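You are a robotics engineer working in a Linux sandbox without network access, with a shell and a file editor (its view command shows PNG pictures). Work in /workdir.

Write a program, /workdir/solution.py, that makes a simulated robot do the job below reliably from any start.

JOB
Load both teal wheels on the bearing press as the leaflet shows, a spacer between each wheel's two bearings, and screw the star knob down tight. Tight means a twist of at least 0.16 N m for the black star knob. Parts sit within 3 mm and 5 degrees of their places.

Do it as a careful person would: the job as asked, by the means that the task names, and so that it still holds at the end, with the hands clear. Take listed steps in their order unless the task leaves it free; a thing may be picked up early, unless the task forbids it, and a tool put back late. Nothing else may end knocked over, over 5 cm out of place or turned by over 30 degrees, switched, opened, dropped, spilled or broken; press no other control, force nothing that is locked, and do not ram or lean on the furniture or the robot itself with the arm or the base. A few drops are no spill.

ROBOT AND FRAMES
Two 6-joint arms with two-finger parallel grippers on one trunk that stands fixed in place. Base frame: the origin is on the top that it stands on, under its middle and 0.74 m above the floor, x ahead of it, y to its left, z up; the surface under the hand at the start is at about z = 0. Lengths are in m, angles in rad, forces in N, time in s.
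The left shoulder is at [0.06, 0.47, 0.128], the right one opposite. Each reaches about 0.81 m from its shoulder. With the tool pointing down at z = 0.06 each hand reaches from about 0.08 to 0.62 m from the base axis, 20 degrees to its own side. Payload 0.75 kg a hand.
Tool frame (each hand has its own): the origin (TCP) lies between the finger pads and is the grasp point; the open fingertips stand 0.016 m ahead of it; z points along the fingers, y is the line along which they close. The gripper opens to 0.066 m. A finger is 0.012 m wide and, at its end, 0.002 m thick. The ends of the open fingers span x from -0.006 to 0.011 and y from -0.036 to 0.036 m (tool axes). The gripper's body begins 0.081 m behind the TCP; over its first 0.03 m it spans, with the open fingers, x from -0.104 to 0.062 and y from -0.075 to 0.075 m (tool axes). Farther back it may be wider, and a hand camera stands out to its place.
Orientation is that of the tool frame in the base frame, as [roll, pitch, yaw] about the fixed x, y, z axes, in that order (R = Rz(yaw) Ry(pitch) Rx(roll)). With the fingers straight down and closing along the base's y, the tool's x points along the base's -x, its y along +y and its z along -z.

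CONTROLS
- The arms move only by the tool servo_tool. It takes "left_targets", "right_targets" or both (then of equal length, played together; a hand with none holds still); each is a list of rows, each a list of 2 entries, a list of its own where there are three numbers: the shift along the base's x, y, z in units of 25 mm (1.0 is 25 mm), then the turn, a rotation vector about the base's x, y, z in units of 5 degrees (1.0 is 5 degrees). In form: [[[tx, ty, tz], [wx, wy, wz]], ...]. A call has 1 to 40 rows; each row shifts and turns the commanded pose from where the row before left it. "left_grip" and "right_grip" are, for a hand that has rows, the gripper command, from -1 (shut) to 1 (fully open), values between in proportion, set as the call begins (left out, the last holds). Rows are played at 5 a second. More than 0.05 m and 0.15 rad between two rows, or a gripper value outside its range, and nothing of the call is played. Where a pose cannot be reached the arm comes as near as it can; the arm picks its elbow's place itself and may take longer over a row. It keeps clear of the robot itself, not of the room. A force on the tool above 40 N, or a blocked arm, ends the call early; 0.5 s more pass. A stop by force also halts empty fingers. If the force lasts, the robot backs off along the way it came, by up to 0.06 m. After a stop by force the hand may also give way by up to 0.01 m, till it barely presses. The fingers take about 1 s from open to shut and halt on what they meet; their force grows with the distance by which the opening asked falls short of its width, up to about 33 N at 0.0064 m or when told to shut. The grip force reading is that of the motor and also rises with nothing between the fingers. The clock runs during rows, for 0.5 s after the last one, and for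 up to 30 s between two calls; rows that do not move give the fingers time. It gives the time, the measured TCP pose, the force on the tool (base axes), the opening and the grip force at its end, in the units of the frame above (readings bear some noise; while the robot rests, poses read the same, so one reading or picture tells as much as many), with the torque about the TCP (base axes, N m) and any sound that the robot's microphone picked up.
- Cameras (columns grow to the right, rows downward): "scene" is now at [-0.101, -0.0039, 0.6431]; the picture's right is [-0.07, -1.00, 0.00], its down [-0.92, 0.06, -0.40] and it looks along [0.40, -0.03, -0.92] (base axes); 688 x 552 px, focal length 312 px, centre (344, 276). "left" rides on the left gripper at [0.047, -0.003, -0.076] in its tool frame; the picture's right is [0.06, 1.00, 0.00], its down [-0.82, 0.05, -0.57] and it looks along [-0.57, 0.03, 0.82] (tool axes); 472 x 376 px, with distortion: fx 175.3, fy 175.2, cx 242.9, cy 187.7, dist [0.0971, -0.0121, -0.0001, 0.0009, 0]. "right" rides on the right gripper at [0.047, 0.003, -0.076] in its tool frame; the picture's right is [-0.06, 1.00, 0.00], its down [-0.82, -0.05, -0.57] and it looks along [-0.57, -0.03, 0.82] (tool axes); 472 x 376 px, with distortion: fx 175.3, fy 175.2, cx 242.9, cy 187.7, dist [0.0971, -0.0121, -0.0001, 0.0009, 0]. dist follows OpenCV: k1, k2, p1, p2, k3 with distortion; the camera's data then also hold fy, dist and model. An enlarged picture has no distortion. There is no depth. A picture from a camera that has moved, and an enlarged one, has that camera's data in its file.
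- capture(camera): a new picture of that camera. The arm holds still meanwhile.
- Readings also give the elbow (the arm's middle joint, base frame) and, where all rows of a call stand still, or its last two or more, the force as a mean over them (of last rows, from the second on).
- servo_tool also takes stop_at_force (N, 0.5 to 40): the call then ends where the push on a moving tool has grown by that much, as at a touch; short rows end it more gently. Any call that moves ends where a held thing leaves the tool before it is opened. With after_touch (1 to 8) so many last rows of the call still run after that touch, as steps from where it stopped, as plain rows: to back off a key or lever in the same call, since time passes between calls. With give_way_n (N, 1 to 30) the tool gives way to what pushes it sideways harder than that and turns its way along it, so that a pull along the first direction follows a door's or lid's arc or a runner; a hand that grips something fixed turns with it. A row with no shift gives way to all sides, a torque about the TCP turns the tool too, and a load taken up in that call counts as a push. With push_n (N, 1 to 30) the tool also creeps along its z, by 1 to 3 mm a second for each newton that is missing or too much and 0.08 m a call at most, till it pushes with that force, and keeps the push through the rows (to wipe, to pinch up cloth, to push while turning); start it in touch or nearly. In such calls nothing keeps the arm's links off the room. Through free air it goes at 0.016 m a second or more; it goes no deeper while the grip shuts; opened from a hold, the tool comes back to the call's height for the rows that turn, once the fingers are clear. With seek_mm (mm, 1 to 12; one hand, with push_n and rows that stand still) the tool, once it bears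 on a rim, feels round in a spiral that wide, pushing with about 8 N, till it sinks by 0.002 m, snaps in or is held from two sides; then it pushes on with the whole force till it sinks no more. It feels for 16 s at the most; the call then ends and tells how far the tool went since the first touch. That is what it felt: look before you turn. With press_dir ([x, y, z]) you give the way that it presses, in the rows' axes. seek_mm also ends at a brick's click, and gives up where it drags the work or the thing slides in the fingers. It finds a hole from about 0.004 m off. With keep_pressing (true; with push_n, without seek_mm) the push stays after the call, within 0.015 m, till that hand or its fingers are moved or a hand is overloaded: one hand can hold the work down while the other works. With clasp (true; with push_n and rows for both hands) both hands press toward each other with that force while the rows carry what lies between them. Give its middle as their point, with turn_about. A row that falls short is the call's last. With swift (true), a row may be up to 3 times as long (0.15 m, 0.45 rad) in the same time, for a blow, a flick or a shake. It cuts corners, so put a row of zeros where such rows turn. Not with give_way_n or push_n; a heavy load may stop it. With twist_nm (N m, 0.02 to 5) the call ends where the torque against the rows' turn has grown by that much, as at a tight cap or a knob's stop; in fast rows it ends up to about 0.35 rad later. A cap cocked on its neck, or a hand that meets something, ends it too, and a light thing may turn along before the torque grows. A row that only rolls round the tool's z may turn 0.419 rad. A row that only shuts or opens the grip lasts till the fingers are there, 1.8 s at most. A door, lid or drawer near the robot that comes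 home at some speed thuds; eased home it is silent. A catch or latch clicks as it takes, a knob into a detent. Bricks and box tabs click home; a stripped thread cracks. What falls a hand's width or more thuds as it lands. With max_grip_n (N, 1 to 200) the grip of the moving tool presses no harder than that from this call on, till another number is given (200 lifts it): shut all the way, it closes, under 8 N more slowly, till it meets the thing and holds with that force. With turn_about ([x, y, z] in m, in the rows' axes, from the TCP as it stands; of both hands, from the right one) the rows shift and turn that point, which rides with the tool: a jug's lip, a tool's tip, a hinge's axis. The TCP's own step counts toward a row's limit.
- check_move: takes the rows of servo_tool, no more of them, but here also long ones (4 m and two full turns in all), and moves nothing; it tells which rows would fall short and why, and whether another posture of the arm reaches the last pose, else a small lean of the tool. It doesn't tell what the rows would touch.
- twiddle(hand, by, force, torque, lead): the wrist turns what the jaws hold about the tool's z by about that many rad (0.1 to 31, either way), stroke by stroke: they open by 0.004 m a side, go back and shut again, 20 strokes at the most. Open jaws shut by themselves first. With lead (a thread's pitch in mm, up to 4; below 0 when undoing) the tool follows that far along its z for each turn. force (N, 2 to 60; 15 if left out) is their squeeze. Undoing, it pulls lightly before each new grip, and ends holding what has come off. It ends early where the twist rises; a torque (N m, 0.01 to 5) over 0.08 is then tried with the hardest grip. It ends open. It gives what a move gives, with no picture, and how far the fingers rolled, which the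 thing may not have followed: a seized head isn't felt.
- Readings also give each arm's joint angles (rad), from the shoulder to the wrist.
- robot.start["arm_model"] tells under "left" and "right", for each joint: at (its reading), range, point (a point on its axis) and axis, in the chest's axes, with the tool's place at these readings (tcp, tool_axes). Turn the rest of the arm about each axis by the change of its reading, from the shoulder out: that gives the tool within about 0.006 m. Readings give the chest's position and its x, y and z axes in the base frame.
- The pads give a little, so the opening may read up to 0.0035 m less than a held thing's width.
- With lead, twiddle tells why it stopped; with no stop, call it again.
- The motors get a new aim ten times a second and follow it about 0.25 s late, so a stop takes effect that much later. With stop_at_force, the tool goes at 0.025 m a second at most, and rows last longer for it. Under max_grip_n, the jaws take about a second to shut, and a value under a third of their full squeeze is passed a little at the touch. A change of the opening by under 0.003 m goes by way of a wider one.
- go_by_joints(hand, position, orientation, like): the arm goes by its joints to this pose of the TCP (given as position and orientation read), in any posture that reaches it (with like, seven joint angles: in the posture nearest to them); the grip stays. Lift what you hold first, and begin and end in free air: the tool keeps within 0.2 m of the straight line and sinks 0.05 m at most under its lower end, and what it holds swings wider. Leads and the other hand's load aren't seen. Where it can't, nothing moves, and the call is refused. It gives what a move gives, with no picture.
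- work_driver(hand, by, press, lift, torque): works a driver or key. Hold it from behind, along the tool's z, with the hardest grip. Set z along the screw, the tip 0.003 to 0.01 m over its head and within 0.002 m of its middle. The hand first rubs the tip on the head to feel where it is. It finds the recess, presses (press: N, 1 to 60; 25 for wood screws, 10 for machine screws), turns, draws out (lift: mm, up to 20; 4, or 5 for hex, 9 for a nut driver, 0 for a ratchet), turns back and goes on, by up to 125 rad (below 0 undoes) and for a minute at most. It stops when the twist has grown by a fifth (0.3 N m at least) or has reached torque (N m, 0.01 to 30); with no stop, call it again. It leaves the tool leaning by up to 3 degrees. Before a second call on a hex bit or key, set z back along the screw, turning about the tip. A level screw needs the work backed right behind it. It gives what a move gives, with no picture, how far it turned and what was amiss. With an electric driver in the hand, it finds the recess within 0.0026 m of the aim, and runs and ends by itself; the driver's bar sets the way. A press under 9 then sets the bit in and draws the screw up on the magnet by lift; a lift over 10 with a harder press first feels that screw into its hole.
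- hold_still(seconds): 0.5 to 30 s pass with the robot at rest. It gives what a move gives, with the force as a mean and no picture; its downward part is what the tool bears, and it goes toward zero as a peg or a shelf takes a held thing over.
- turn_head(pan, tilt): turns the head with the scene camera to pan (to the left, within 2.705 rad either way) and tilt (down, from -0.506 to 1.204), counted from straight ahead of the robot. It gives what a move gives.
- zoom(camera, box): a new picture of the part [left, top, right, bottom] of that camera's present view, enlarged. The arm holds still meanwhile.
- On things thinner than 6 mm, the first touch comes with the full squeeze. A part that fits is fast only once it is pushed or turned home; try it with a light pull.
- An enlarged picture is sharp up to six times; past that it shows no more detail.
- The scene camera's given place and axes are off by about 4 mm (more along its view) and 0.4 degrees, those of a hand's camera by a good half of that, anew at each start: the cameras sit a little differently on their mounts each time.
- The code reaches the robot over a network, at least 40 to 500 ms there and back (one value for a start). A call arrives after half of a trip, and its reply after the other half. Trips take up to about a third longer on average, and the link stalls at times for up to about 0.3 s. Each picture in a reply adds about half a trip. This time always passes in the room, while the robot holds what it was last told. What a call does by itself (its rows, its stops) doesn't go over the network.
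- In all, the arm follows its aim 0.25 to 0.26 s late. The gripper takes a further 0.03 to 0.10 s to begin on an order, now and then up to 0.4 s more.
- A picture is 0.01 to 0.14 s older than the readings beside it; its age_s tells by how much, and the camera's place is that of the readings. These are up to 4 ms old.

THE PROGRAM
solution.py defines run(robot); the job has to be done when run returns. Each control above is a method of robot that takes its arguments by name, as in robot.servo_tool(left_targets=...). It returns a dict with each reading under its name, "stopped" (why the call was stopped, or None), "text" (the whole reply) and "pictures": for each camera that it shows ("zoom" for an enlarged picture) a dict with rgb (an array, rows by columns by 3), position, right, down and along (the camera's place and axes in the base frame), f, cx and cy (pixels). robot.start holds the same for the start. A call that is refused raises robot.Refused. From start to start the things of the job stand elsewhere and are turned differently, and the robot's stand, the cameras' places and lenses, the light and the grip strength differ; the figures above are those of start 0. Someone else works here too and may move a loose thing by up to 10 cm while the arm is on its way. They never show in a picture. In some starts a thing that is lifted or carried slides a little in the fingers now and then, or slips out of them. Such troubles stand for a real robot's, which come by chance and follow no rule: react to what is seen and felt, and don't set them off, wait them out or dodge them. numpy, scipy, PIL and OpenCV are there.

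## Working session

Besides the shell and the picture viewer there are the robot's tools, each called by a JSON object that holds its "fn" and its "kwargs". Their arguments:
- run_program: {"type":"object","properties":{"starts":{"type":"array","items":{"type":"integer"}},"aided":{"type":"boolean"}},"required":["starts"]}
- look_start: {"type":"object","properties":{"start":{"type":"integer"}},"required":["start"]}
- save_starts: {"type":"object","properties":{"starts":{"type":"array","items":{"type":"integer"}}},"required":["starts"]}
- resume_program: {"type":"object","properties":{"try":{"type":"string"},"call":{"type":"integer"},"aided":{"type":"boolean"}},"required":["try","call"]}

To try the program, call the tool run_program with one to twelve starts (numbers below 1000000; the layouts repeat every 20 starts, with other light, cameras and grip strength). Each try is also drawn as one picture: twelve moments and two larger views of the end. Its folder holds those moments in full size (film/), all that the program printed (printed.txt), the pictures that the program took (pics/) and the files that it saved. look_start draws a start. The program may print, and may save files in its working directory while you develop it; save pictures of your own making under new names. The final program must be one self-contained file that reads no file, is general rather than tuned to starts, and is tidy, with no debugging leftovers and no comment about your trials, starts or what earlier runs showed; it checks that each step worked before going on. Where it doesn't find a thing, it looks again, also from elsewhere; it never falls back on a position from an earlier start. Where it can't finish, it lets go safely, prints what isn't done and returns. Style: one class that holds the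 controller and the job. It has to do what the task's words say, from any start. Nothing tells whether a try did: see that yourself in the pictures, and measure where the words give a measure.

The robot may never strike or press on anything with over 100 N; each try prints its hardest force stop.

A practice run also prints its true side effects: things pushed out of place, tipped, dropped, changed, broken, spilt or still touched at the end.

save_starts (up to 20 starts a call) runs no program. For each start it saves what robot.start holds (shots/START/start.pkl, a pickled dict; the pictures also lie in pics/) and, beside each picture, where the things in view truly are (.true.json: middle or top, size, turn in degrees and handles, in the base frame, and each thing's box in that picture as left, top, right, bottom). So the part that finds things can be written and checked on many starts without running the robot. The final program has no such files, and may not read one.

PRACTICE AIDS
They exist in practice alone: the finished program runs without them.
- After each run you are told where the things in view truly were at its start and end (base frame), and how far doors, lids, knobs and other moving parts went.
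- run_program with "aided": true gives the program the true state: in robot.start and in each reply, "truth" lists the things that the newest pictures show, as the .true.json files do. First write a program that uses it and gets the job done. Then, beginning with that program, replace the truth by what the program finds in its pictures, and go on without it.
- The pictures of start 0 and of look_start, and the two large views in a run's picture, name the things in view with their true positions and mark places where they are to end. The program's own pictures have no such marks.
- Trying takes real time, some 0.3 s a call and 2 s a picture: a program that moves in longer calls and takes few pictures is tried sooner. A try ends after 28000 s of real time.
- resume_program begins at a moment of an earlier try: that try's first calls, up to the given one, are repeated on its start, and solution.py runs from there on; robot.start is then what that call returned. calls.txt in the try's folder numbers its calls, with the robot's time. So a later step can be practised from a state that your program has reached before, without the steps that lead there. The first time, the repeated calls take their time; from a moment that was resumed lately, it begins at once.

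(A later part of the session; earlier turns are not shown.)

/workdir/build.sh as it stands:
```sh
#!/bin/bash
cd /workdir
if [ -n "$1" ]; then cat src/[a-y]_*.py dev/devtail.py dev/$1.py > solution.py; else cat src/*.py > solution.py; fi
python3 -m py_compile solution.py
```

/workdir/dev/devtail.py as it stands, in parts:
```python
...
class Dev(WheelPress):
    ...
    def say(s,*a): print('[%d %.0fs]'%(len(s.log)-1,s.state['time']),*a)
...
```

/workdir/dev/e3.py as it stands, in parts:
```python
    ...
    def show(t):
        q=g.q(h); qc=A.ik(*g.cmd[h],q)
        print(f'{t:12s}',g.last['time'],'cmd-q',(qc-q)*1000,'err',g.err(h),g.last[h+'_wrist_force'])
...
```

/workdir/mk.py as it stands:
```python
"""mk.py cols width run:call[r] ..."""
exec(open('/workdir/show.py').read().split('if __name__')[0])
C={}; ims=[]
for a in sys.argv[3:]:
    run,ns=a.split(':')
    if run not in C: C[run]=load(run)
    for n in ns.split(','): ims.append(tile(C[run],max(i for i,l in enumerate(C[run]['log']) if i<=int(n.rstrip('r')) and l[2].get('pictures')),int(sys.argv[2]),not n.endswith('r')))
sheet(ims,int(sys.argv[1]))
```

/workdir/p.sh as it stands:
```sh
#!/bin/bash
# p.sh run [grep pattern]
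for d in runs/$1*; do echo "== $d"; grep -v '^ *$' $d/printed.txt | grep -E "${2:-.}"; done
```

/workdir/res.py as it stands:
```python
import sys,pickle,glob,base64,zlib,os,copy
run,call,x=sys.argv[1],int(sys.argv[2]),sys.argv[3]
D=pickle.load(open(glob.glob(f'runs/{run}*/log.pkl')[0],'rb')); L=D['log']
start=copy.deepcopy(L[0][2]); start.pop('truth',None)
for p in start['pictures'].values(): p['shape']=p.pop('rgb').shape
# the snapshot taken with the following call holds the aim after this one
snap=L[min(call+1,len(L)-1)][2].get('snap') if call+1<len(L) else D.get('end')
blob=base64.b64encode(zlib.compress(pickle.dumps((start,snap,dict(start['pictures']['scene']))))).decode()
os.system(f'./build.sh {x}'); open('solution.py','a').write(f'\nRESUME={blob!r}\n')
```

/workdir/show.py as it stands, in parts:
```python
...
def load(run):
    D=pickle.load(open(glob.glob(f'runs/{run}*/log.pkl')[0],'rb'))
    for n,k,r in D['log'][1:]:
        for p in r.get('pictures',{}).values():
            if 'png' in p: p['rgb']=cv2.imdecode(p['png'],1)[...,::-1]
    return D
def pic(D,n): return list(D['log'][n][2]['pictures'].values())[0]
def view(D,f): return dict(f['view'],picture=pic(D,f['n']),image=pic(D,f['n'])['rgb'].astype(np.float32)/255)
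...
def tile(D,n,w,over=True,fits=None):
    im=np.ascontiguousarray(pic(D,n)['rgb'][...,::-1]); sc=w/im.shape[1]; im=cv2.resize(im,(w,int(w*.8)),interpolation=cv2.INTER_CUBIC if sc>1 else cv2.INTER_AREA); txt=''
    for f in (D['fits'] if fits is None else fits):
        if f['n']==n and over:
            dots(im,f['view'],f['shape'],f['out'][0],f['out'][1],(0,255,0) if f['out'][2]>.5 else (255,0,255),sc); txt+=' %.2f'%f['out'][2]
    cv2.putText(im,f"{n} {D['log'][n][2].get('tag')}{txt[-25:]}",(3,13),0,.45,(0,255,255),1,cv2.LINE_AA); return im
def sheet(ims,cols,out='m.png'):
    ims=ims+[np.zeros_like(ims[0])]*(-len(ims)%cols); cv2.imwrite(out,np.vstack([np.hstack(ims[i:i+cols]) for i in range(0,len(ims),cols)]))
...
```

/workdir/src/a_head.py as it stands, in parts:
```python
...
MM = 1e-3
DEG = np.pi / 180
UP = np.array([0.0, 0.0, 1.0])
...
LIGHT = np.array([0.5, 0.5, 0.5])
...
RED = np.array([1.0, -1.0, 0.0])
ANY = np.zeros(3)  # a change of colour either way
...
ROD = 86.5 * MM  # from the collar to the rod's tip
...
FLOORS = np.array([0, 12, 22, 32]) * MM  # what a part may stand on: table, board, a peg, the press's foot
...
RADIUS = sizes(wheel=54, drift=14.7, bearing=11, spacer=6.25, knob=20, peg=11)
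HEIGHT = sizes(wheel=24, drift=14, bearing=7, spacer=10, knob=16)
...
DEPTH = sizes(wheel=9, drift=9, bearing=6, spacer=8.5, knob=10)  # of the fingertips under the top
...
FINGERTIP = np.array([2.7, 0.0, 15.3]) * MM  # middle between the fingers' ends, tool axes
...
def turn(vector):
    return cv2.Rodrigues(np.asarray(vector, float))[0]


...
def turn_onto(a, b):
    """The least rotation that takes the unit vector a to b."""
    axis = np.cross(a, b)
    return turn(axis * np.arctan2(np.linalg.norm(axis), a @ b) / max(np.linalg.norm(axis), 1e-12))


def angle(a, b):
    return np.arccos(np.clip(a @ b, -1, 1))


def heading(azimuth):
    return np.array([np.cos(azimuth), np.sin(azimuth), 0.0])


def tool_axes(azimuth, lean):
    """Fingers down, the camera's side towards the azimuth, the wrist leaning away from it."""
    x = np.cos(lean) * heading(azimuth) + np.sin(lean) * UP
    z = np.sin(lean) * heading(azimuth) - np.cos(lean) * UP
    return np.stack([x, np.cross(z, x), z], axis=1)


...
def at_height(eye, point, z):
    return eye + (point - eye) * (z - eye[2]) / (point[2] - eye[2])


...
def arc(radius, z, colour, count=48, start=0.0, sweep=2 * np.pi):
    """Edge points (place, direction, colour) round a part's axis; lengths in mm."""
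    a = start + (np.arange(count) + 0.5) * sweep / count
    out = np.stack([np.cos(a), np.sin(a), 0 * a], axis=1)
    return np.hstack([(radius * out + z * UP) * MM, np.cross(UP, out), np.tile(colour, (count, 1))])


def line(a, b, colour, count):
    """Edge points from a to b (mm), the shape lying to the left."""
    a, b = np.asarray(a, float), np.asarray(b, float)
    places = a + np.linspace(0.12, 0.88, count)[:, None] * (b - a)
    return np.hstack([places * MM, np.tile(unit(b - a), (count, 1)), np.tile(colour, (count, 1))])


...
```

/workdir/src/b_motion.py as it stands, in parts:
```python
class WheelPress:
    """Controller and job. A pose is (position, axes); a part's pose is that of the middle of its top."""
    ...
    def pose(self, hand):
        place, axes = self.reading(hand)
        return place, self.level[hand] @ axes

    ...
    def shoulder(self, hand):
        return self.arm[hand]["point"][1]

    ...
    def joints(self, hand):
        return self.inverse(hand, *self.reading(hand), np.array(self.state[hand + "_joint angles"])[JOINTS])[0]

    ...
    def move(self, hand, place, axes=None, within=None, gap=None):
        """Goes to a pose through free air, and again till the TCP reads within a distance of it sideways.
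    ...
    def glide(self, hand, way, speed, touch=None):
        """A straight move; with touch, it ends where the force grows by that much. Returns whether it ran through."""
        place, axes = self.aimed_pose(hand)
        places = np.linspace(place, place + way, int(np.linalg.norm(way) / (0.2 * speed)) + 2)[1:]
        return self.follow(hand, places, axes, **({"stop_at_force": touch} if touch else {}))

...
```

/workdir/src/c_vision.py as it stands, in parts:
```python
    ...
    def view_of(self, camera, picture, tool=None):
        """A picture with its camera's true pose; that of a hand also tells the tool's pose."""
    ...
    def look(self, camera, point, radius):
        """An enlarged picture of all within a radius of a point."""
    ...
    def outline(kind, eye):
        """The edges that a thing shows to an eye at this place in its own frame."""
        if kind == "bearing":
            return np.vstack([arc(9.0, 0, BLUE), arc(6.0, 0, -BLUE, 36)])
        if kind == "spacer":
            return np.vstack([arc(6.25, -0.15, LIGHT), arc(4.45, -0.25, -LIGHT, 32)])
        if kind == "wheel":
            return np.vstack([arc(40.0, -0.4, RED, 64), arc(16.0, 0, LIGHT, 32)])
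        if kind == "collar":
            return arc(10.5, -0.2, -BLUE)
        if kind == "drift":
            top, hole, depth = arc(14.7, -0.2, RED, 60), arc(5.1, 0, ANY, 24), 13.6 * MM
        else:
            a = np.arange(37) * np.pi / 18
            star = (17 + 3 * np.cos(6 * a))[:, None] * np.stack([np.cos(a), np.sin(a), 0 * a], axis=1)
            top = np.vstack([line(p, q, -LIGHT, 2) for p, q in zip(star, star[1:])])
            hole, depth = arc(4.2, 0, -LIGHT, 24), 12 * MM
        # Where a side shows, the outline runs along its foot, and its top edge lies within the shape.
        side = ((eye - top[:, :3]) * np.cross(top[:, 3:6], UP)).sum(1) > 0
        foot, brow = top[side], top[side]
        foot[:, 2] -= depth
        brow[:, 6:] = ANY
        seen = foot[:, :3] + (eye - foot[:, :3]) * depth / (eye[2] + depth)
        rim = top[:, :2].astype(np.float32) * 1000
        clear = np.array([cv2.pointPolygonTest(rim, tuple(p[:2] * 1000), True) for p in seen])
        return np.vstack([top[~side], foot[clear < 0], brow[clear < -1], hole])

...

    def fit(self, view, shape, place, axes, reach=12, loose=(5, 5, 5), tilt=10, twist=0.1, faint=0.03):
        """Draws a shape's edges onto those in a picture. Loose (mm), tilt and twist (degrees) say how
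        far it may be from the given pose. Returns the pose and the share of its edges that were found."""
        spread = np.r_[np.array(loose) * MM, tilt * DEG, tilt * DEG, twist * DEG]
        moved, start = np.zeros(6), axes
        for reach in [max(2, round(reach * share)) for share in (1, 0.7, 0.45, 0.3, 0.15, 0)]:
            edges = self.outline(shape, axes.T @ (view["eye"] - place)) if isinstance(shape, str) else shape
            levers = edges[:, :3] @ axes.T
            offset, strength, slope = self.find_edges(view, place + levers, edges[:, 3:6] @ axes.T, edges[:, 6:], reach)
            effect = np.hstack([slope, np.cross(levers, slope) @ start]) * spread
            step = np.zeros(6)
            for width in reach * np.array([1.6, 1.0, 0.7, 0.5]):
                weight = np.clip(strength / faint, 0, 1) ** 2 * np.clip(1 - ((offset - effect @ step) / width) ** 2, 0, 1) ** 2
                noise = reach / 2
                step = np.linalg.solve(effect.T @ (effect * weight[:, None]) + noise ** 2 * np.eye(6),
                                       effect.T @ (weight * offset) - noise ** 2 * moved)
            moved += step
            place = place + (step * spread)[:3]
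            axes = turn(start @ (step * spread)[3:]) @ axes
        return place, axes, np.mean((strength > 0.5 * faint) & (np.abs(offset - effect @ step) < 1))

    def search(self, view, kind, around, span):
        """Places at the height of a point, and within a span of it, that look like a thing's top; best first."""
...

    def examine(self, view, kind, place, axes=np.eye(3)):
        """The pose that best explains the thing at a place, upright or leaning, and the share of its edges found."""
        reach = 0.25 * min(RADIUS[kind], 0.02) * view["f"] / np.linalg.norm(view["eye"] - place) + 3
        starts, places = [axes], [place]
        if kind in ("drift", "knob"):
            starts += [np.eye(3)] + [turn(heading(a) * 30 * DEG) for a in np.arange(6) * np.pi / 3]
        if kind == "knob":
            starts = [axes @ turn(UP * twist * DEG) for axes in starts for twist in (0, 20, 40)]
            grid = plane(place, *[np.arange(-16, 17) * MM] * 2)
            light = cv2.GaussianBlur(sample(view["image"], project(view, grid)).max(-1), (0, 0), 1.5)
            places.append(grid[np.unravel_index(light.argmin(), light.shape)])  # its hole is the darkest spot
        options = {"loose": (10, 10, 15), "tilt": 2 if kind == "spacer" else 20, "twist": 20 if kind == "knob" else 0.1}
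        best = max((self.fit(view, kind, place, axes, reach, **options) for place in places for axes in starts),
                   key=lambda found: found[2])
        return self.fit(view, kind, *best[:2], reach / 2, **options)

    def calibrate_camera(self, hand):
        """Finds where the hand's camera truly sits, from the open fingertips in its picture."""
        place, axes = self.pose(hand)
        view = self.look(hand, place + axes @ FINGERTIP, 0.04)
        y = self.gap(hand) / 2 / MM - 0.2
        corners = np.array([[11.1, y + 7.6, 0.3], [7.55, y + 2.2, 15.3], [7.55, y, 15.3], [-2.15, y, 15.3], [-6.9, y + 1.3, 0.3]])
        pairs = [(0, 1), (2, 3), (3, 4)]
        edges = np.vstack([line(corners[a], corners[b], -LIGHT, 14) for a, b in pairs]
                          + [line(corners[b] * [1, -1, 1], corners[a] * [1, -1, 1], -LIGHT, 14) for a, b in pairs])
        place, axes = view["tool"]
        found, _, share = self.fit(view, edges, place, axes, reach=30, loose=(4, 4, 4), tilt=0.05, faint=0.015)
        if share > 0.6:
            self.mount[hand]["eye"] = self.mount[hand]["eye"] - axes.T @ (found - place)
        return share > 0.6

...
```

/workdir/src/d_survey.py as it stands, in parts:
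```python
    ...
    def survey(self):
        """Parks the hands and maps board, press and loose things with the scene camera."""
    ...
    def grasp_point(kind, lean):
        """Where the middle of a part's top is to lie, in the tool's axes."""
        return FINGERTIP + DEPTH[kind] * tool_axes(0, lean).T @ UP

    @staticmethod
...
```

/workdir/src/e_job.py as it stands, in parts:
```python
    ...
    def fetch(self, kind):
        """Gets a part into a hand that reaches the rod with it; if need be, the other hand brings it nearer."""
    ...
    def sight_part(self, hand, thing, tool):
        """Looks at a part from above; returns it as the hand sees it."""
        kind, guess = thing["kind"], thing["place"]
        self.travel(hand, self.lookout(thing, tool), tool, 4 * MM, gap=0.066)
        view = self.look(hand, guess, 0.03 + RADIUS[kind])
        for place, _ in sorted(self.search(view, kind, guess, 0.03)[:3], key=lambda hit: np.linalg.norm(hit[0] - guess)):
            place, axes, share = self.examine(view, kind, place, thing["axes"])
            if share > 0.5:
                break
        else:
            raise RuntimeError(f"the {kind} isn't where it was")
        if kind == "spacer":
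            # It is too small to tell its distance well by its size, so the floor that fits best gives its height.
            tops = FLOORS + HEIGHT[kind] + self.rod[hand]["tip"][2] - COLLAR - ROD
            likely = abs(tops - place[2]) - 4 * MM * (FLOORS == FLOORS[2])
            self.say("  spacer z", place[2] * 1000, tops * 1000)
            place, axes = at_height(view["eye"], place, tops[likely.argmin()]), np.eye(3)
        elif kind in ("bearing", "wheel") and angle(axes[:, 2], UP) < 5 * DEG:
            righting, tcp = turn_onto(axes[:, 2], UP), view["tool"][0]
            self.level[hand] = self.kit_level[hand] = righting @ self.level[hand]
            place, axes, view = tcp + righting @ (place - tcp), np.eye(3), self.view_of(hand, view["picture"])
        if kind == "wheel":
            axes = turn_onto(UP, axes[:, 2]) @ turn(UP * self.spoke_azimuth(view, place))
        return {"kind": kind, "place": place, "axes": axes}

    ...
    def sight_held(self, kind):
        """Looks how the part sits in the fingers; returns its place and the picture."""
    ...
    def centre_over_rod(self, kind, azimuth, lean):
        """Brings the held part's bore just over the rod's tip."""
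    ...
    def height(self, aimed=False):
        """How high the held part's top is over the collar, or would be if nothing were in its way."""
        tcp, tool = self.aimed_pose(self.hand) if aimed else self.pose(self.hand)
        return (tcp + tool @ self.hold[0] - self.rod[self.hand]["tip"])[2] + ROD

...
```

View /workdir/m.png

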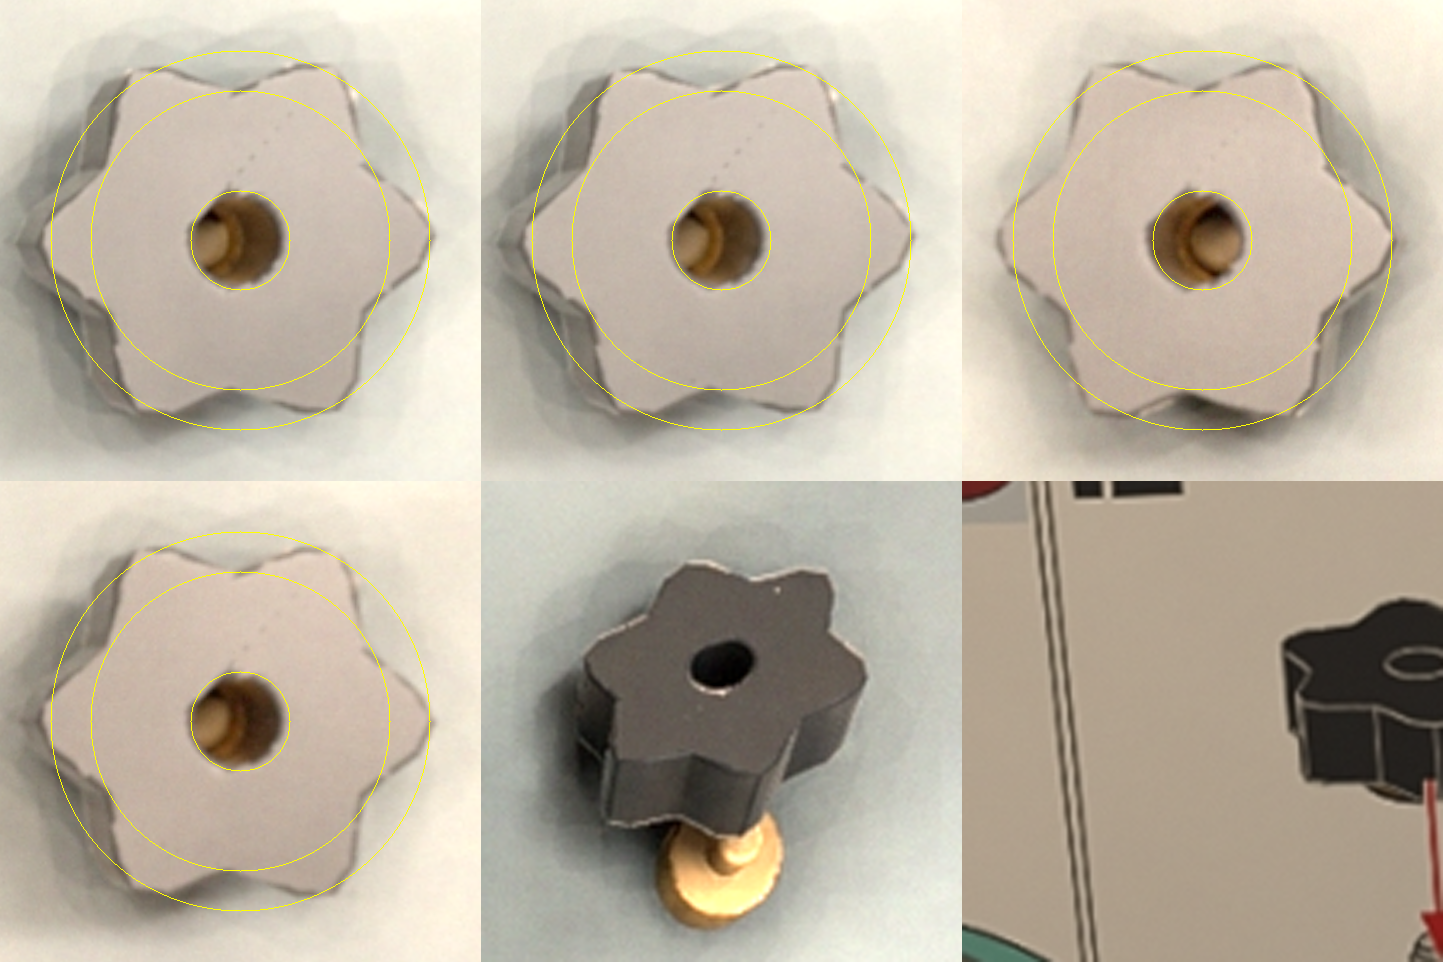

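```bash
cd /workdir && python3 - <<'E'
def sub(f,a,b):
    s=open(f).read(); assert s.count(a)==1,(f,a); open(f,'w').write(s.replace(a,b))
C='src/c_vision.py'
sub(C,'''            top, hole, depth = arc(14.7, -0.2, RED, 60), arc(5.1, 0, ANY, 24), 13.6 * MM
        else:
            a = np.arange(37) * np.pi / 18
            star = (17 + 3 * np.cos(6 * a))[:, None] * np.stack([np.cos(a), np.sin(a), 0 * a], axis=1)
            top = np.vstack([line(p, q, -LIGHT, 2) for p, q in zip(star, star[1:])])
            hole, depth = arc(4.2, 0, -LIGHT, 24), 12 * MM
''','''            top, hole, depth, colour = arc(14.7, -0.2, RED, 60), arc(5.1, 0, ANY, 24), 13.6 * MM, RED
        else:
            star = [radius * heading((60 * lobe + a) * DEG)
                    for lobe in range(6) for radius, a in ((19.2, 0), (18.1, 9), (14.7, 30), (18.1, 51))]
            top = np.vstack([line(p, q, ANY, round(np.linalg.norm(q - p) / 1.6)) for p, q in zip(star, star[1:] + star[:1])])
            hole, depth, colour = arc(4.6, 0, -LIGHT, 24), 12 * MM, -LIGHT
''')
sub(C,'''        foot[:, 2] -= depth
        brow[:, 6:] = ANY
''','''        foot[:, 2] -= depth
        foot[:, 6:], brow[:, 6:] = colour, ANY
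''')
s=open(C).read(); i=s.index('    def examine('); j=s.index('    def calibrate_camera')
s=s[:i]+'''    def examine(self, view, kind, place, axes=np.eye(3)):
        """The pose that best explains the thing at a place, upright or leaning, and the share of its edges found."""
        reach = 0.25 * min(RADIUS[kind], 0.02 + 0.02 * (kind == "wheel")) * view["f"] / np.linalg.norm(view["eye"] - place) + 3
        starts, places = [axes], [place]
        if kind != "spacer":
            starts += [np.eye(3)] + [turn(heading(a) * 28 * DEG) for a in np.arange(6) * np.pi / 3]
        if kind == "knob":
            starts = [axes @ turn(UP * twist * DEG) for axes in starts for twist in (0, 20, 40)]
            places = [hole for hole, _ in self.search(view, "hole", place, 0.016)[:1]] or places
        options = {"loose": (10, 10, 15), "tilt": 2 if kind == "spacer" else 20, "twist": 20 if kind == "knob" else 0.1}
        best = max((self.fit(view, kind, place, axes, reach, **options) for place in places for axes in starts),
                   key=lambda found: found[2] + 0.08 * (found[1][2, 2] > np.cos(6 * DEG)))
        return self.fit(view, kind, *best[:2], reach / 2, **options)

'''+s[j:]
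open(C,'w').write(s)
sub('src/a_head.py','''    "collar":''','''    "hole": (lambda rgb: -np.log(rgb.mean(-1) + 0.03), 2.5, (7.5,), 0.7, 0.15),
    "collar":''')
sub('src/e_job.py','''        view = self.look(hand, guess, 0.03 + RADIUS[kind])
        for place, _ in sorted(self.search(view, kind, guess, 0.03)[:3], key=lambda hit: np.linalg.norm(hit[0] - guess)):
''','''        view = self.look(hand, guess, 0.035 + RADIUS[kind])
        hits = []
        for top in (guess[2], *(FLOORS[:3] + HEIGHT[kind])):
            around = at_height(np.array(self.scene["position"]), guess, top)
            hits += [(score / (1 + (np.linalg.norm(place - around) / 0.025) ** 2), place)
                     for place, score in self.search(view, kind, around, 0.03)]
        for place in [place for _, place in sorted(hits, key=lambda hit: -hit[0])[:3]] + [guess]:
''')
E
cat > t18.py <<'E'
exec(open('/workdir/show.py').read().split('if __name__')[0])
import time
np.set_printoptions(precision=1,suppress=True,linewidth=200)
g=WheelPress.__new__(WheelPress); ims=[]
def test(D,n,kind,guess):
    f=[f for f in D['fits'] if f['n']==n]
    if f: v=view(D,f[0])
    else:
        g.__dict__.update(pickle.loads(D['log'][n][2]['snap'])); v=g.view_of(D['log'][n][1]['camera'],pic(D,n))
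    t=time.time(); guess=np.array(guess)*MM; hits=[]
    for top in (guess[2], *(FLOORS[:3] + HEIGHT[kind])):
        around=at_height(np.array([-.1,0,.643]),guess,top); hits+=[(s/(1+(np.linalg.norm(p-around)/.025)**2),p,s) for p,s in g.search(v,kind,around,.03)]
    hits.sort(key=lambda h:-h[0]); p=hits[0][1] if hits else guess
    o=g.examine(v,kind,p); print(n,kind,[round(float(h[2]),2) for h in hits[:3]],o[0]*1000,o[1][:2,2]/DEG,'%.2f %.1fs'%(o[2],time.time()-t))
    ims.append(tile(D,n,380,True,[dict(n=n,view=v,shape=kind,out=o)]))
D=load('025_start0')
for n in(378,404): test(D,n,'knob',[285,-345,32])
test(D,35,'bearing',[204,-210,29])
D=load('025_start103'); test(D,[f['n'] for f in D['fits'] if isinstance(f['shape'],str) and f['shape']=='knob'][-1],'knob',[285,-345,32])
D=load('025_start104'); test(D,335,'wheel',[312,-240,52]); test(D,335,'knob',[298,-335,32])
D=load('025_start106'); test(D,326,'wheel',[248,162,52])
n=[f['n'] for f in D['fits'] if isinstance(f['shape'],str) and f['shape']=='drift' and f['view']['tool'] is not None][0]; test(D,n,'drift',[128,0,22])
sheet(ims,4)
for run in ['015_start%d'%i for i in range(101,111)]:
    D=load(run); F=[f for f in D['fits'] if isinstance(f['shape'],str) and f['shape']=='knob']
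    for i,(nm,k,r) in enumerate(D['log'][:16]):
        if nm=='zoom' and k['camera']=='scene':
            v=g.view_of('scene',pic(D,i))
            for p,s in g.search(v,'knob',np.array([.3,-.32,.032]),.06)[:1]:
                if s>.3: o=g.examine(v,'knob',p); print(run,i,'%.2f'%s,o[0]*1000,o[1][:2,2]/DEG,'%.2f'%o[2])
E
python3 t18.py
```

```text
378 knob [0.29, 0.29, 0.29] [ 279.6 -337.8   36.2] [ 1.  -2.5] 0.64 0.7s
404 knob [0.3, 0.29, 0.3] [ 279.7 -337.9   36.3] [ 0.7 -2.2] 0.65 0.7s
35 bearing [0.98, 0.98, 0.96] [ 199.3 -203.1   29.6] [ 1.7 -0.3] 1.00 0.1s
441 knob [0.31, 0.29, 0.3] [ 279.2 -335.    34. ] [ 0.7 -7. ] 0.61 0.7s
335 wheel [0.61, 0.61, 0.54] [ 316.4 -226.4   53.3] [-27.4  -8.1] 0.97 0.3s
335 knob [0.6, 0.6, 0.62] [ 298.2 -339.6   24.5] [20.  -5.5] 0.62 0.7s
326 wheel [0.65, 0.61, 0.31] [257.9 157.1  34.7] [-0.5 -1.2] 0.96 0.2s
174 drift [1.12, 1.12, 1.12] [127.8  -7.5  22.5] [-39.5   3.9] 0.89 0.2s
015_start101 4 0.54 [ 282.6 -349.9   26.9] [-4.   0.7] 0.80
015_start101 7 0.54 [ 283.4 -350.6   25.7] [-3.8  1.2] 0.82
015_start101 12 0.55 [ 282.5 -349.9   27.1] [-3.5  1.3] 0.71
015_start102 4 0.42 [ 342.2 -291.3   20.4] [-4.9  0.1] 0.64
015_start102 7 0.49 [ 344.8 -293.2   16.4] [-4.3  1.5] 0.78
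015_start102 11 0.49 [ 345.4 -293.6   15.5] [-4.5  1.3] 0.75
015_start102 12 0.51 [ 345.  -293.3   16.2] [-4.1  1.6] 0.80
015_start103 4 0.53 [ 286.8 -345.7   27.9] [-3.   0.9] 0.82
015_start103 7 0.54 [ 287.9 -346.7   26.2] [-3.   1.4] 0.81
015_start103 12 0.54 [ 287.8 -346.6   26.3] [-3.1  1.2] 0.76
015_start104 4 0.50 [ 293.5 -352.5   34.8] [24.4 -5.1] 0.66
015_start104 7 0.51 [ 290.1 -349.5   40.1] [24.5 -5.2] 0.64
015_start104 12 0.52 [ 289.5 -348.8   41.1] [24.7 -5.2] 0.65
015_start105 4 0.55 [ 290.5 -347.5   24.4] [-4.1  0.5] 0.77
015_start105 7 0.53 [ 291.6 -348.4   22.7] [-4.  1.] 0.77
015_start105 11 0.57 [ 290.7 -347.7   24. ] [-3.8  1. ] 0.75
015_start105 12 0.57 [ 292.4 -349.1   21.4] [-4.1  1.1] 0.72
015_start106 4 0.59 [ 266.7 -331.1   31.3] [-3.5  0.6] 0.88
015_start106 7 0.60 [ 267.7 -332.    29.4] [-3.6  1. ] 0.80
015_start106 12 0.60 [ 267.3 -331.7   30. ] [-3.4  1.1] 0.73
015_start107 4 0.52 [ 322.3 -345.3   20.3] [-3.2  0.3] 0.86
015_start107 7 0.50 [ 323.3 -346.2   18.7] [-3.6  0.4] 0.82
015_start107 11 0.51 [ 324.1 -346.8   17.5] [-3.5  0.7] 0.79
015_start107 12 0.51 [ 324.  -346.6   17.7] [-3.6  0.7] 0.79
015_start108 4 0.65 [ 278.5 -321.4   21.2] [-4.   1.2] 0.80
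015_start108 7 0.65 [ 279.5 -322.3   19.7] [-3.9  1.5] 0.82
015_start108 11 0.50 [ 279.  -322.5   20.1] [-2.9  3.5] 0.50
015_start108 12 0.65 [ 278.2 -321.2   21.8] [-3.3  1.8] 0.70
015_start109 4 0.45 [ 331.5 -323.9   17.5] [-3.8  0.1] 0.73
015_start109 7 0.52 [ 333.  -324.9   15.4] [-3.5  0.6] 0.86
015_start109 11 0.45 [ 331.9 -324.1   17.1] [-4.1  0.4] 0.64
015_start109 12 0.55 [ 332.9 -324.9   15.4] [-3.4  0.7] 0.77
015_start110 7 0.46 [ 342.2 -302.    20.5] [-4.2  1.3] 0.77
015_start110 12 0.48 [ 344.5 -303.7   17.2] [-4.4  2.1] 0.76
```

View /workdir/m.png

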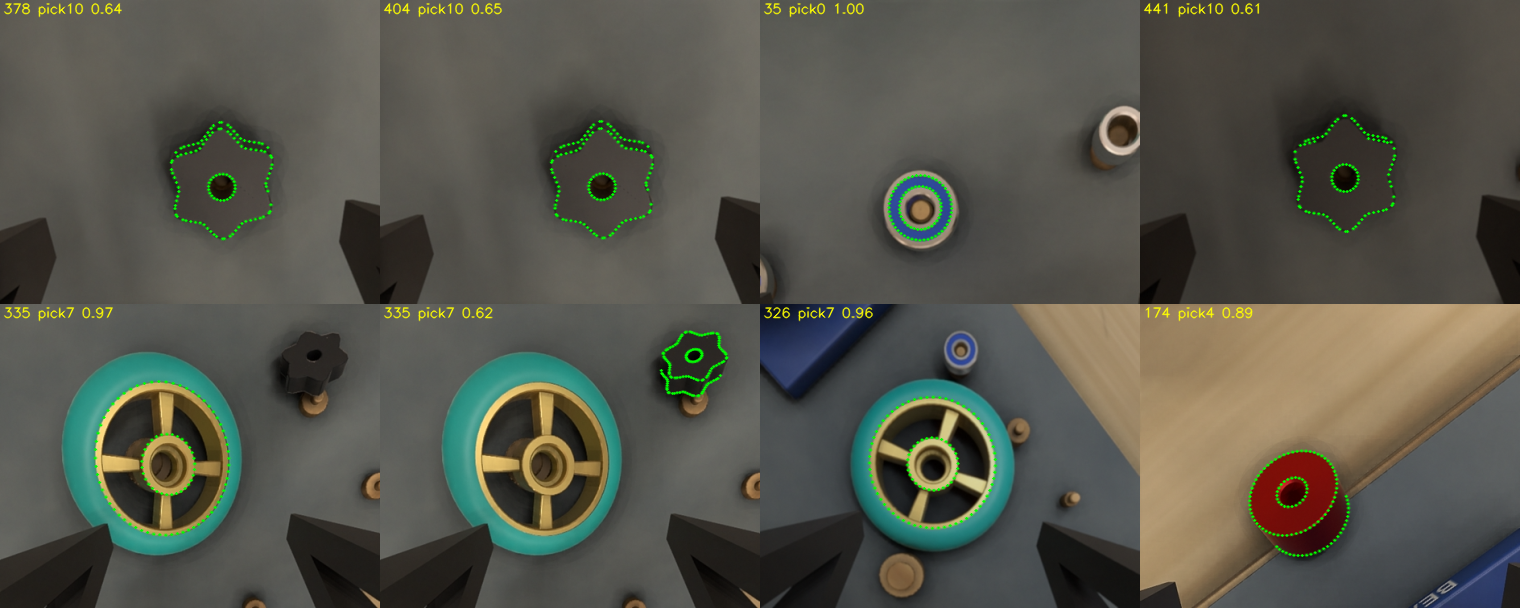

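```bash
cd /workdir && python3 - <<'E'
def sub(f,a,b):
    s=open(f).read(); assert s.count(a)==1,(f,a); open(f,'w').write(s.replace(a,b))
C='src/c_vision.py'
sub(C,'arc(4.6, 0, -LIGHT, 24), 12 * MM','arc(4.6, 0, -LIGHT, 24), 10.7 * MM')
sub(C,'twist=0.1, faint=0.03):','twist=0.1):')
sub(C,'''        moved, start = np.zeros(6), axes
''','''        moved, start = np.zeros(6), axes
        faint = 0.03 if isinstance(shape, str) and shape != "knob" else 0.015  # dark things have weak edges
''')
sub(C,', tilt=0.05, faint=0.015)',', tilt=0.05)')
sub('src/e_job.py','''        if kind == "wheel":
            axes = turn_onto(UP''','''        elif angle(axes[:, 2], UP) < 9 * DEG and kind != "wheel":
            axes = turn_onto(axes[:, 2], UP) @ axes
        if kind == "wheel":
            axes = turn_onto(UP''')
E
python3 t18.py | head -12; python3 res.py 025_start0 373 x8
```

```text
378 knob [0.29, 0.29, 0.29] [ 279.6 -338.1   37.3] [ 1.1 -0.8] 0.65 0.7s
404 knob [0.3, 0.29, 0.3] [ 279.6 -338.2   37.2] [ 0.1 -0.8] 0.64 0.7s
35 bearing [0.98, 0.98, 0.96] [ 199.3 -203.1   29.6] [ 1.7 -0.3] 1.00 0.1s
441 knob [0.31, 0.29, 0.3] [ 279.2 -335.2   34.7] [-0.7 -5.4] 0.74 1.0s
335 wheel [0.61, 0.61, 0.54] [ 316.4 -226.4   53.3] [-27.4  -8.1] 0.97 0.3s
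335 knob [0.6, 0.6, 0.62] [ 297.7 -337.7   27.4] [19.6 -6.6] 0.73 0.9s
326 wheel [0.65, 0.61, 0.31] [257.9 157.1  34.7] [-0.5 -1.2] 0.96 0.2s
174 drift [1.12, 1.12, 1.12] [127.8  -7.5  22.5] [-39.5   3.9] 0.89 0.3s
015_start101 4 0.54 [ 271.6 -340.3   44.9] [-1.1  0. ] 0.89
015_start101 7 0.54 [ 272.2 -340.9   43.8] [-1.3  0. ] 0.91
015_start101 12 0.55 [ 272.1 -340.9   43.9] [-1.4  0.3] 0.82
015_start102 4 0.42 [ 331.4 -284.7   35.7] [-0.1  1. ] 0.65
```

{"fn": "resume_program", "kwargs": {"try": "025_start0", "call": 373}}

```text
start 0: the program ran to its end; ended at 979 s after 54 calls; force stops 0; side effects: none; picture: runs/026_start0/film.png
truly, at the start (base frame, m): bearing press middle [0.251, -0.02, 0.071], turned -90.0 degrees; blue sealed bearing middle [0.206, 0.11, 0.026], turned -90.0 degrees; bearing spacer middle [0.206, 0.23, 0.027], turned -90.0 degrees; teal stunt wheel middle [0.331, 0.19, 0.042], turned -90.0 degrees; blue sealed bearing middle [0.206, 0.17, 0.026], turned -90.0 degrees; red press drift middle [0.179, 0.271, 0.019], turned -61.0 degrees; blue sealed bearing middle [0.206, -0.15, 0.026], turned -90.0 degrees; bearing spacer middle [0.206, -0.27, 0.027], turned -90.0 degrees; teal stunt wheel middle [0.331, -0.23, 0.042], turned -90.0 degrees; blue sealed bearing middle [0.206, -0.21, 0.026], turned -90.0 degrees; red press drift middle [0.108, -0.29, 0.007], turned 45.0 degrees; black star knob middle [0.281, -0.34, 0.026], turned -90.0 degrees; wheel press kit board middle [0.311, -0.02, 0.018], turned -90.0 degrees; wheel press leaflet middle [0.582, -0.056, 0.133], turned -91.0 degrees; threadlock dropper middle [0.326, -0.56, 0.039], turned 90.0 degrees; purple stunt peg middle [0.416, -0.56, 0.025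], turned 90.0 degrees
truly, at the end (base frame, m): bearing press middle [0.251, -0.02, 0.071], turned -90.0 degrees; blue sealed bearing middle [0.206, 0.11, 0.026], turned -90.0 degrees; bearing spacer middle [0.251, -0.02, 0.092], turned -160.0 degrees; teal stunt wheel middle [0.251, -0.02, 0.092], turned 138.0 degrees; blue sealed bearing middle [0.251, -0.02, 0.062], turned -137.0 degrees; red press drift middle [0.177, 0.272, 0.019], turned -61.0 degrees; blue sealed bearing middle [0.251, -0.02, 0.083], turned -132.0 degrees; teal stunt wheel middle [0.251, -0.02, 0.054], turned 39.0 degrees; blue sealed bearing middle [0.251, -0.02, 0.045], turned -33.0 degrees; red press drift middle [0.251, -0.02, 0.073], turned 98.0 degrees; black star knob middle [0.251, -0.02, 0.133], turned 93.0 degrees; threadlock dropper middle [0.326, -0.56, 0.039], turned 90.0 degrees; lube dropper middle [0.326, 0.51, 0.039], turned 90.0 degrees; purple stunt peg middle [0.416, -0.56, 0.025], turned 90.0 degrees; teal stunt peg middle [0.416, 0.51, 0.025], turned 90.0 degrees; grease pot middle [0.226, -0.555, 0.023], turned -100.0 degrees
'fingers rolled': 0.0, 'strokes': 0}
FAIL screw <- load <- work <- experiment <- run StopIteration
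```

```bash
cd /workdir && ./p.sh 026 | cut -c1-420
```

```text
== runs/026_start0
[8 682s] survey [279.  -22.   42.5] dr[182 276] be[210 109] kn[ 290 -348]
[8 682s] --- knob right [ 290.43 -348.69   32.  ] tilt [-1.67 -0.09]
[12 693s]   examine knob [ 279.84 -337.97   36.11] tilt [-5.37 -0.41] 0.70
[16 699s]   down [-0.56  0.27  0.18] az 270
[19 703s] held [ 0.09 -0.19 -0.19] [ 1.62 -0.07] 34.1
[26 716s]   tip [10.   3.2] 0.26
[27 716s]   tip [-14.9   1.4] 0.44
[40 738s] ready [ 2.75 -0.25  5.  ]
[41 741s] pressed -0.9588055107492416
[42 800s] twiddle -0.007074698149436842 [250.2 -18.  153.2] None {'fingers rolled': 5.829, 'strokes': 5}
[44 866s] twiddle -0.1908883087715224 [251.  -14.6 153.4] None {'fingers rolled': 2.304, 'strokes': 3}
[46 933s] twiddle 1.735307114783466 [252.8 -15.3 151.5] None {'fingers rolled': 3.735, 'strokes': 4}
  [48] STOP twiddle the force on the tool changed by as much as was asked; the commanded p
[48 963s] twiddle -26.865256115555486 [250.7 -14.  180.1] the force on the tool changed by as much as was asked; the commanded pose is now the measured one {'fingers rolled': 0.0, 'strokes': 0}
FAIL screw <- load <- work <- experiment <- run StopIteration
```

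```bash
cd /workdir && python3 mk.py 4 380 026:2,19,27,39,43,45,47,49;  python3 - <<'E'
exec(open('/workdir/show.py').read().split('if __name__')[0])
np.set_printoptions(precision=1,suppress=True,linewidth=200)
D=load('026')
for i in range(39,52):
    n,k,r=D['log'][i]
    if 'right_position' in r: print(i,n,r['time'],np.array(r['right_position'])*1000,r['right_joint angles'],r['right_wrist_force'],r['right_torque'],r['right_finger_gap'],r.get('sound'))
print(D['log'][46][2]['text'][-500:])
E
```

```text
39 servo_tool 738.1 [253.6 -18.8 160.4] [1.169, 0.463, 0.0, 1.14, -0.012, 1.52, -2.707] [1.0, 1.9, 3.0] [-0.19, 0.04, 0.03] 0.0341 None
41 servo_tool 740.6 [253.6 -18.5 154.1] [1.171, 0.456, 0.0, 1.173, -0.01, 1.482, -2.705] [2.2, 2.6, 16.4] [-0.24, 0.15, 0.04] 0.0341 None
42 twiddle 800.0 [250.2 -18.  153.2] [1.176, 0.469, 0.0, 1.155, -0.01, 1.506, 2.613] [-2.7, -6.7, -1.6] [-0.02, 0.11, 0.02] 0.066 None
44 twiddle 865.5 [251.  -14.6 153.4] [1.176, 0.489, 0.0, 1.122, -0.005, 1.525, 3.058] [0.3, -0.6, -0.2] [0.11, 0.02, 0.04] 0.0659 None
46 twiddle 933.4 [252.8 -15.3 151.5] [1.168, 0.497, 0.0, 1.114, 0.003, 1.536, 3.056] [1.0, 3.0, 1.3] [-0.16, 0.05, 0.0] 0.0659 None
48 twiddle 962.6 [250.7 -14.  180.1] [1.173, 0.51, 0.0, 0.997, 0.005, 1.653, 2.721] [-1.2, -2.2, -3.8] [0.17, -0.13, -0.01] 0.0659 None
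50 servo_tool 964.8 [250.6 -13.8 180.5] [1.173, 0.51, 0.0, 0.997, 0.007, 1.653, 2.721] [2.3, 4.4, -0.3] [-0.18, -0.03, -0.01] 0.0496 None
51 servo_tool 967.2 [ 251.2 -231.5  239.4] [0.897, -0.199, 0.0, 1.754, -0.002, 1.553, 2.719] [4.2, 4.7, 1.8] [0.2, -0.02, -0.01] 0.0496 None
ion: [0.2528, -0.0153, 0.1515]
right_orientation: [-3.137, 0.007, 1.253]
right_wrist_force: [1.0, 3.0, 1.3]
right_mean force: [1.1, 3.35, 0.72]
right_torque: [-0.16, 0.05, 0.0]
right_finger_gap: 0.0659
right_grip_force: 0.2
right_joint angles: [1.168, 0.497, 0.0, 1.114, 0.003, 1.536, 3.056]
right_elbow: [0.1371, -0.2919, 0.3613]
chest position: [-0.0002, 0.0001, 0.128]
chest axes: [[1.0, 0.0, 0.0], [0.0, 1.0, 0.0], [0.0, 0.0, 1.0]]
head pan, tilt: [-0.066, 1.162]
fingers rolled: 3.735
strokes: 4
```

View /workdir/m.png

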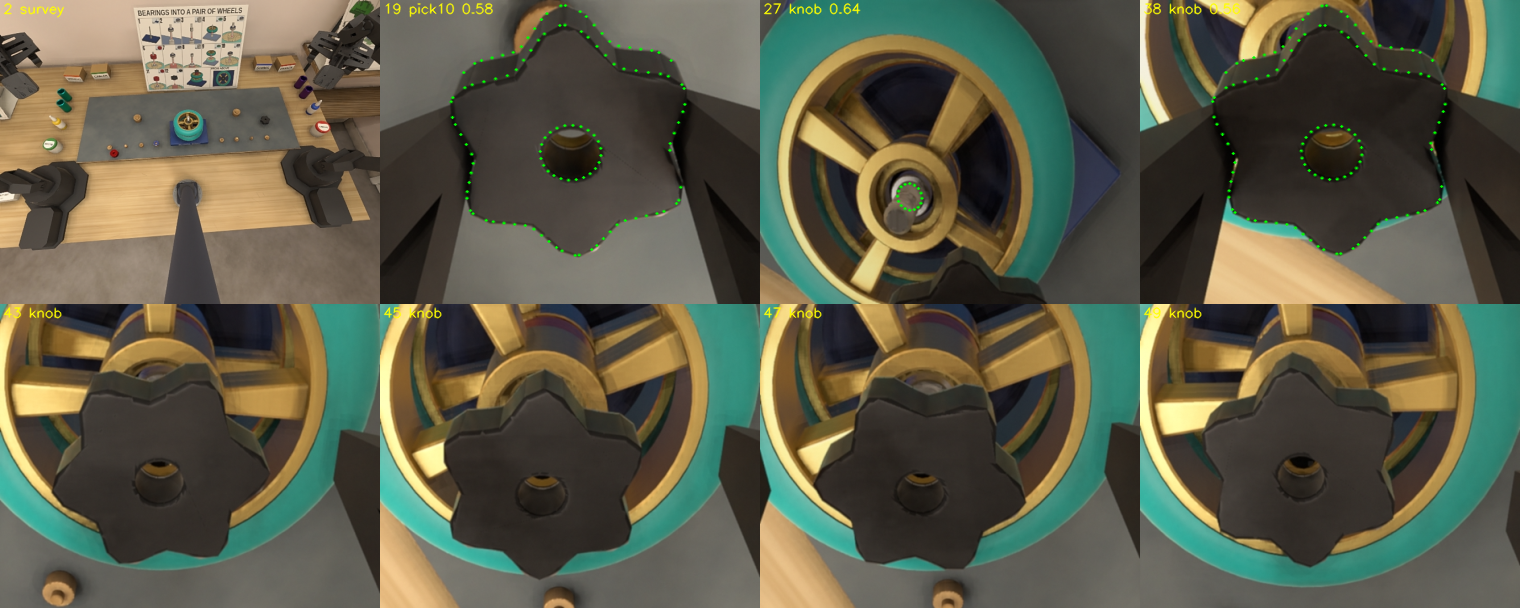

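```bash
cd /workdir && python3 - <<'E'
def sub(f,a,b):
    s=open(f).read(); assert s.count(a)==1,(f,a); open(f,'w').write(s.replace(a,b))
sub('src/d_survey.py','''        return FINGERTIP + DEPTH[kind] * tool_axes(0, lean).T @ UP
''','''        point = FINGERTIP + DEPTH[kind] * tool_axes(0, lean).T @ UP
        return point if lean else point * UP  # on the wrist's axis, to be turned
''')
E
cat > dev/x9.py <<'E'
def extra(r): return {k:v for k,v in r.items() if k not in('snap','aim','tag','text','pictures','stopped','time') and not k.startswith(('left_','right_','chest','head'))}
def experiment(g):
    press=g.press; g.survey(); g.press=press; g.fetch('knob'); h=g.hand; rod=g.rod[h]; g.tag='knob'; out=rod['tip']-g.shoulder(h)
    az=np.arctan2(out[1],out[0])-.4; R=tool_axes(az,0)
    g.centre_over_rod('knob',az,0); g.say('ready',g.hold[0]*1000,rod['tip']*1000)
    touching=ROD+HEIGHT['knob']
    for d in [(0,0),(1.5,0),(-1.5,0),(0,1.5),(0,-1.5),(3,0),(-3,0),(0,3),(0,-3)]:
        base=rod['tip']+.024*UP-R@g.hold[0]
        g.move(h,base+np.r_[d,0]*MM+rod['aim'],R,.0007); s='%s from %s'%(d,(g.pose(h)[0]-base)[:2]*1000)
        g.glide(h,(touching-.009-g.height(aimed=True))*UP,.012); s+=' pressed %.1f at %s'%((touching-g.height())*1000,(g.pose(h)[0]-base)[:2]*1000)
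        t=g.state['time']; r=g.call('servo_tool',**{h+'_targets':[[[0,0,0],[0,0,0]]]*5},push_n=6,seek_mm=4); g.aim[h]=g.joints(h)
        g.say(s,'seek %.1f at %s %.0fs'%((touching-g.height())*1000,(g.pose(h)[0]-base)[:2]*1000,g.state['time']-t),str(extra(r))[:200],g.state[h+'_wrist_force'])
        g.glide(h,.022*UP,.03); g.sight_held('knob'); g.say('   up %.1f'%((touching-g.height())*1000),g.hold[0]*1000,g.hold[1][:2,2]/DEG)
E
python3 res.py 025_start0 373 x9
```

```text
(no output)
```

{"fn": "resume_program", "kwargs": {"try": "025_start0", "call": 373}}

```text
start 0: the program ran to its end; ended at 960 s after 93 calls; force stops 0; side effects: wp knob is still touched; picture: runs/027_start0/film.png
truly, at the start (base frame, m): bearing press middle [0.251, -0.02, 0.071], turned -90.0 degrees; blue sealed bearing middle [0.206, 0.11, 0.026], turned -90.0 degrees; bearing spacer middle [0.206, 0.23, 0.027], turned -90.0 degrees; teal stunt wheel middle [0.331, 0.19, 0.042], turned -90.0 degrees; blue sealed bearing middle [0.206, 0.17, 0.026], turned -90.0 degrees; red press drift middle [0.179, 0.271, 0.019], turned -61.0 degrees; blue sealed bearing middle [0.206, -0.15, 0.026], turned -90.0 degrees; bearing spacer middle [0.206, -0.27, 0.027], turned -90.0 degrees; teal stunt wheel middle [0.331, -0.23, 0.042], turned -90.0 degrees; blue sealed bearing middle [0.206, -0.21, 0.026], turned -90.0 degrees; red press drift middle [0.108, -0.29, 0.007], turned 45.0 degrees; black star knob middle [0.281, -0.34, 0.026], turned -90.0 degrees; wheel press kit board middle [0.311, -0.02, 0.018], turned -90.0 degrees; wheel press leaflet middle [0.582, -0.056, 0.133], turned -91.0 degrees; threadlock dropper middle [0.326, -0.56, 0.039], turned 90.0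 degrees; purple stunt peg middle [0.416, -0.56, 0.025], turned 90.0 degrees
truly, at the end (base frame, m): bearing press middle [0.254, -0.023, 0.071], turned -93.0 degrees; blue sealed bearing middle [0.206, 0.11, 0.026], turned -90.0 degrees; bearing spacer middle [0.254, -0.023, 0.092], turned -168.0 degrees; teal stunt wheel middle [0.255, -0.023, 0.092], turned 134.0 degrees; red press drift middle [0.177, 0.273, 0.019], turned -61.0 degrees; blue sealed bearing middle [0.254, -0.023, 0.083], turned -136.0 degrees; teal stunt wheel middle [0.254, -0.023, 0.054], turned 36.0 degrees; red press drift middle [0.254, -0.023, 0.073], turned 94.0 degrees; black star knob middle [0.248, -0.027, 0.147], turned 44.0 degrees; wheel press kit board middle [0.311, -0.02, 0.018], turned -90.0 degrees; lube dropper middle [0.326, 0.51, 0.039], turned 90.0 degrees; teal stunt peg middle [0.416, 0.51, 0.025], turned 90.0 degrees; paste pot middle [0.226, 0.515, 0.021], turned -100.0 degrees; teal stunt peg middle [0.476, 0.52, 0.025], turned 90.0 degrees; wheel press leaflet middle [0.582, -0.056, 0.133], turned -91.0 degrees; sticker carton middle [0.606, 0.5, 0.02], turned -97.0 degrees
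0.0041, -0.0036, 0.0001]} [-0.9, -8.4, 9.6]
[93 960s]    up -9.8 [ 0.18 -0.12  0.78] [ 0.92 -0.06]
```

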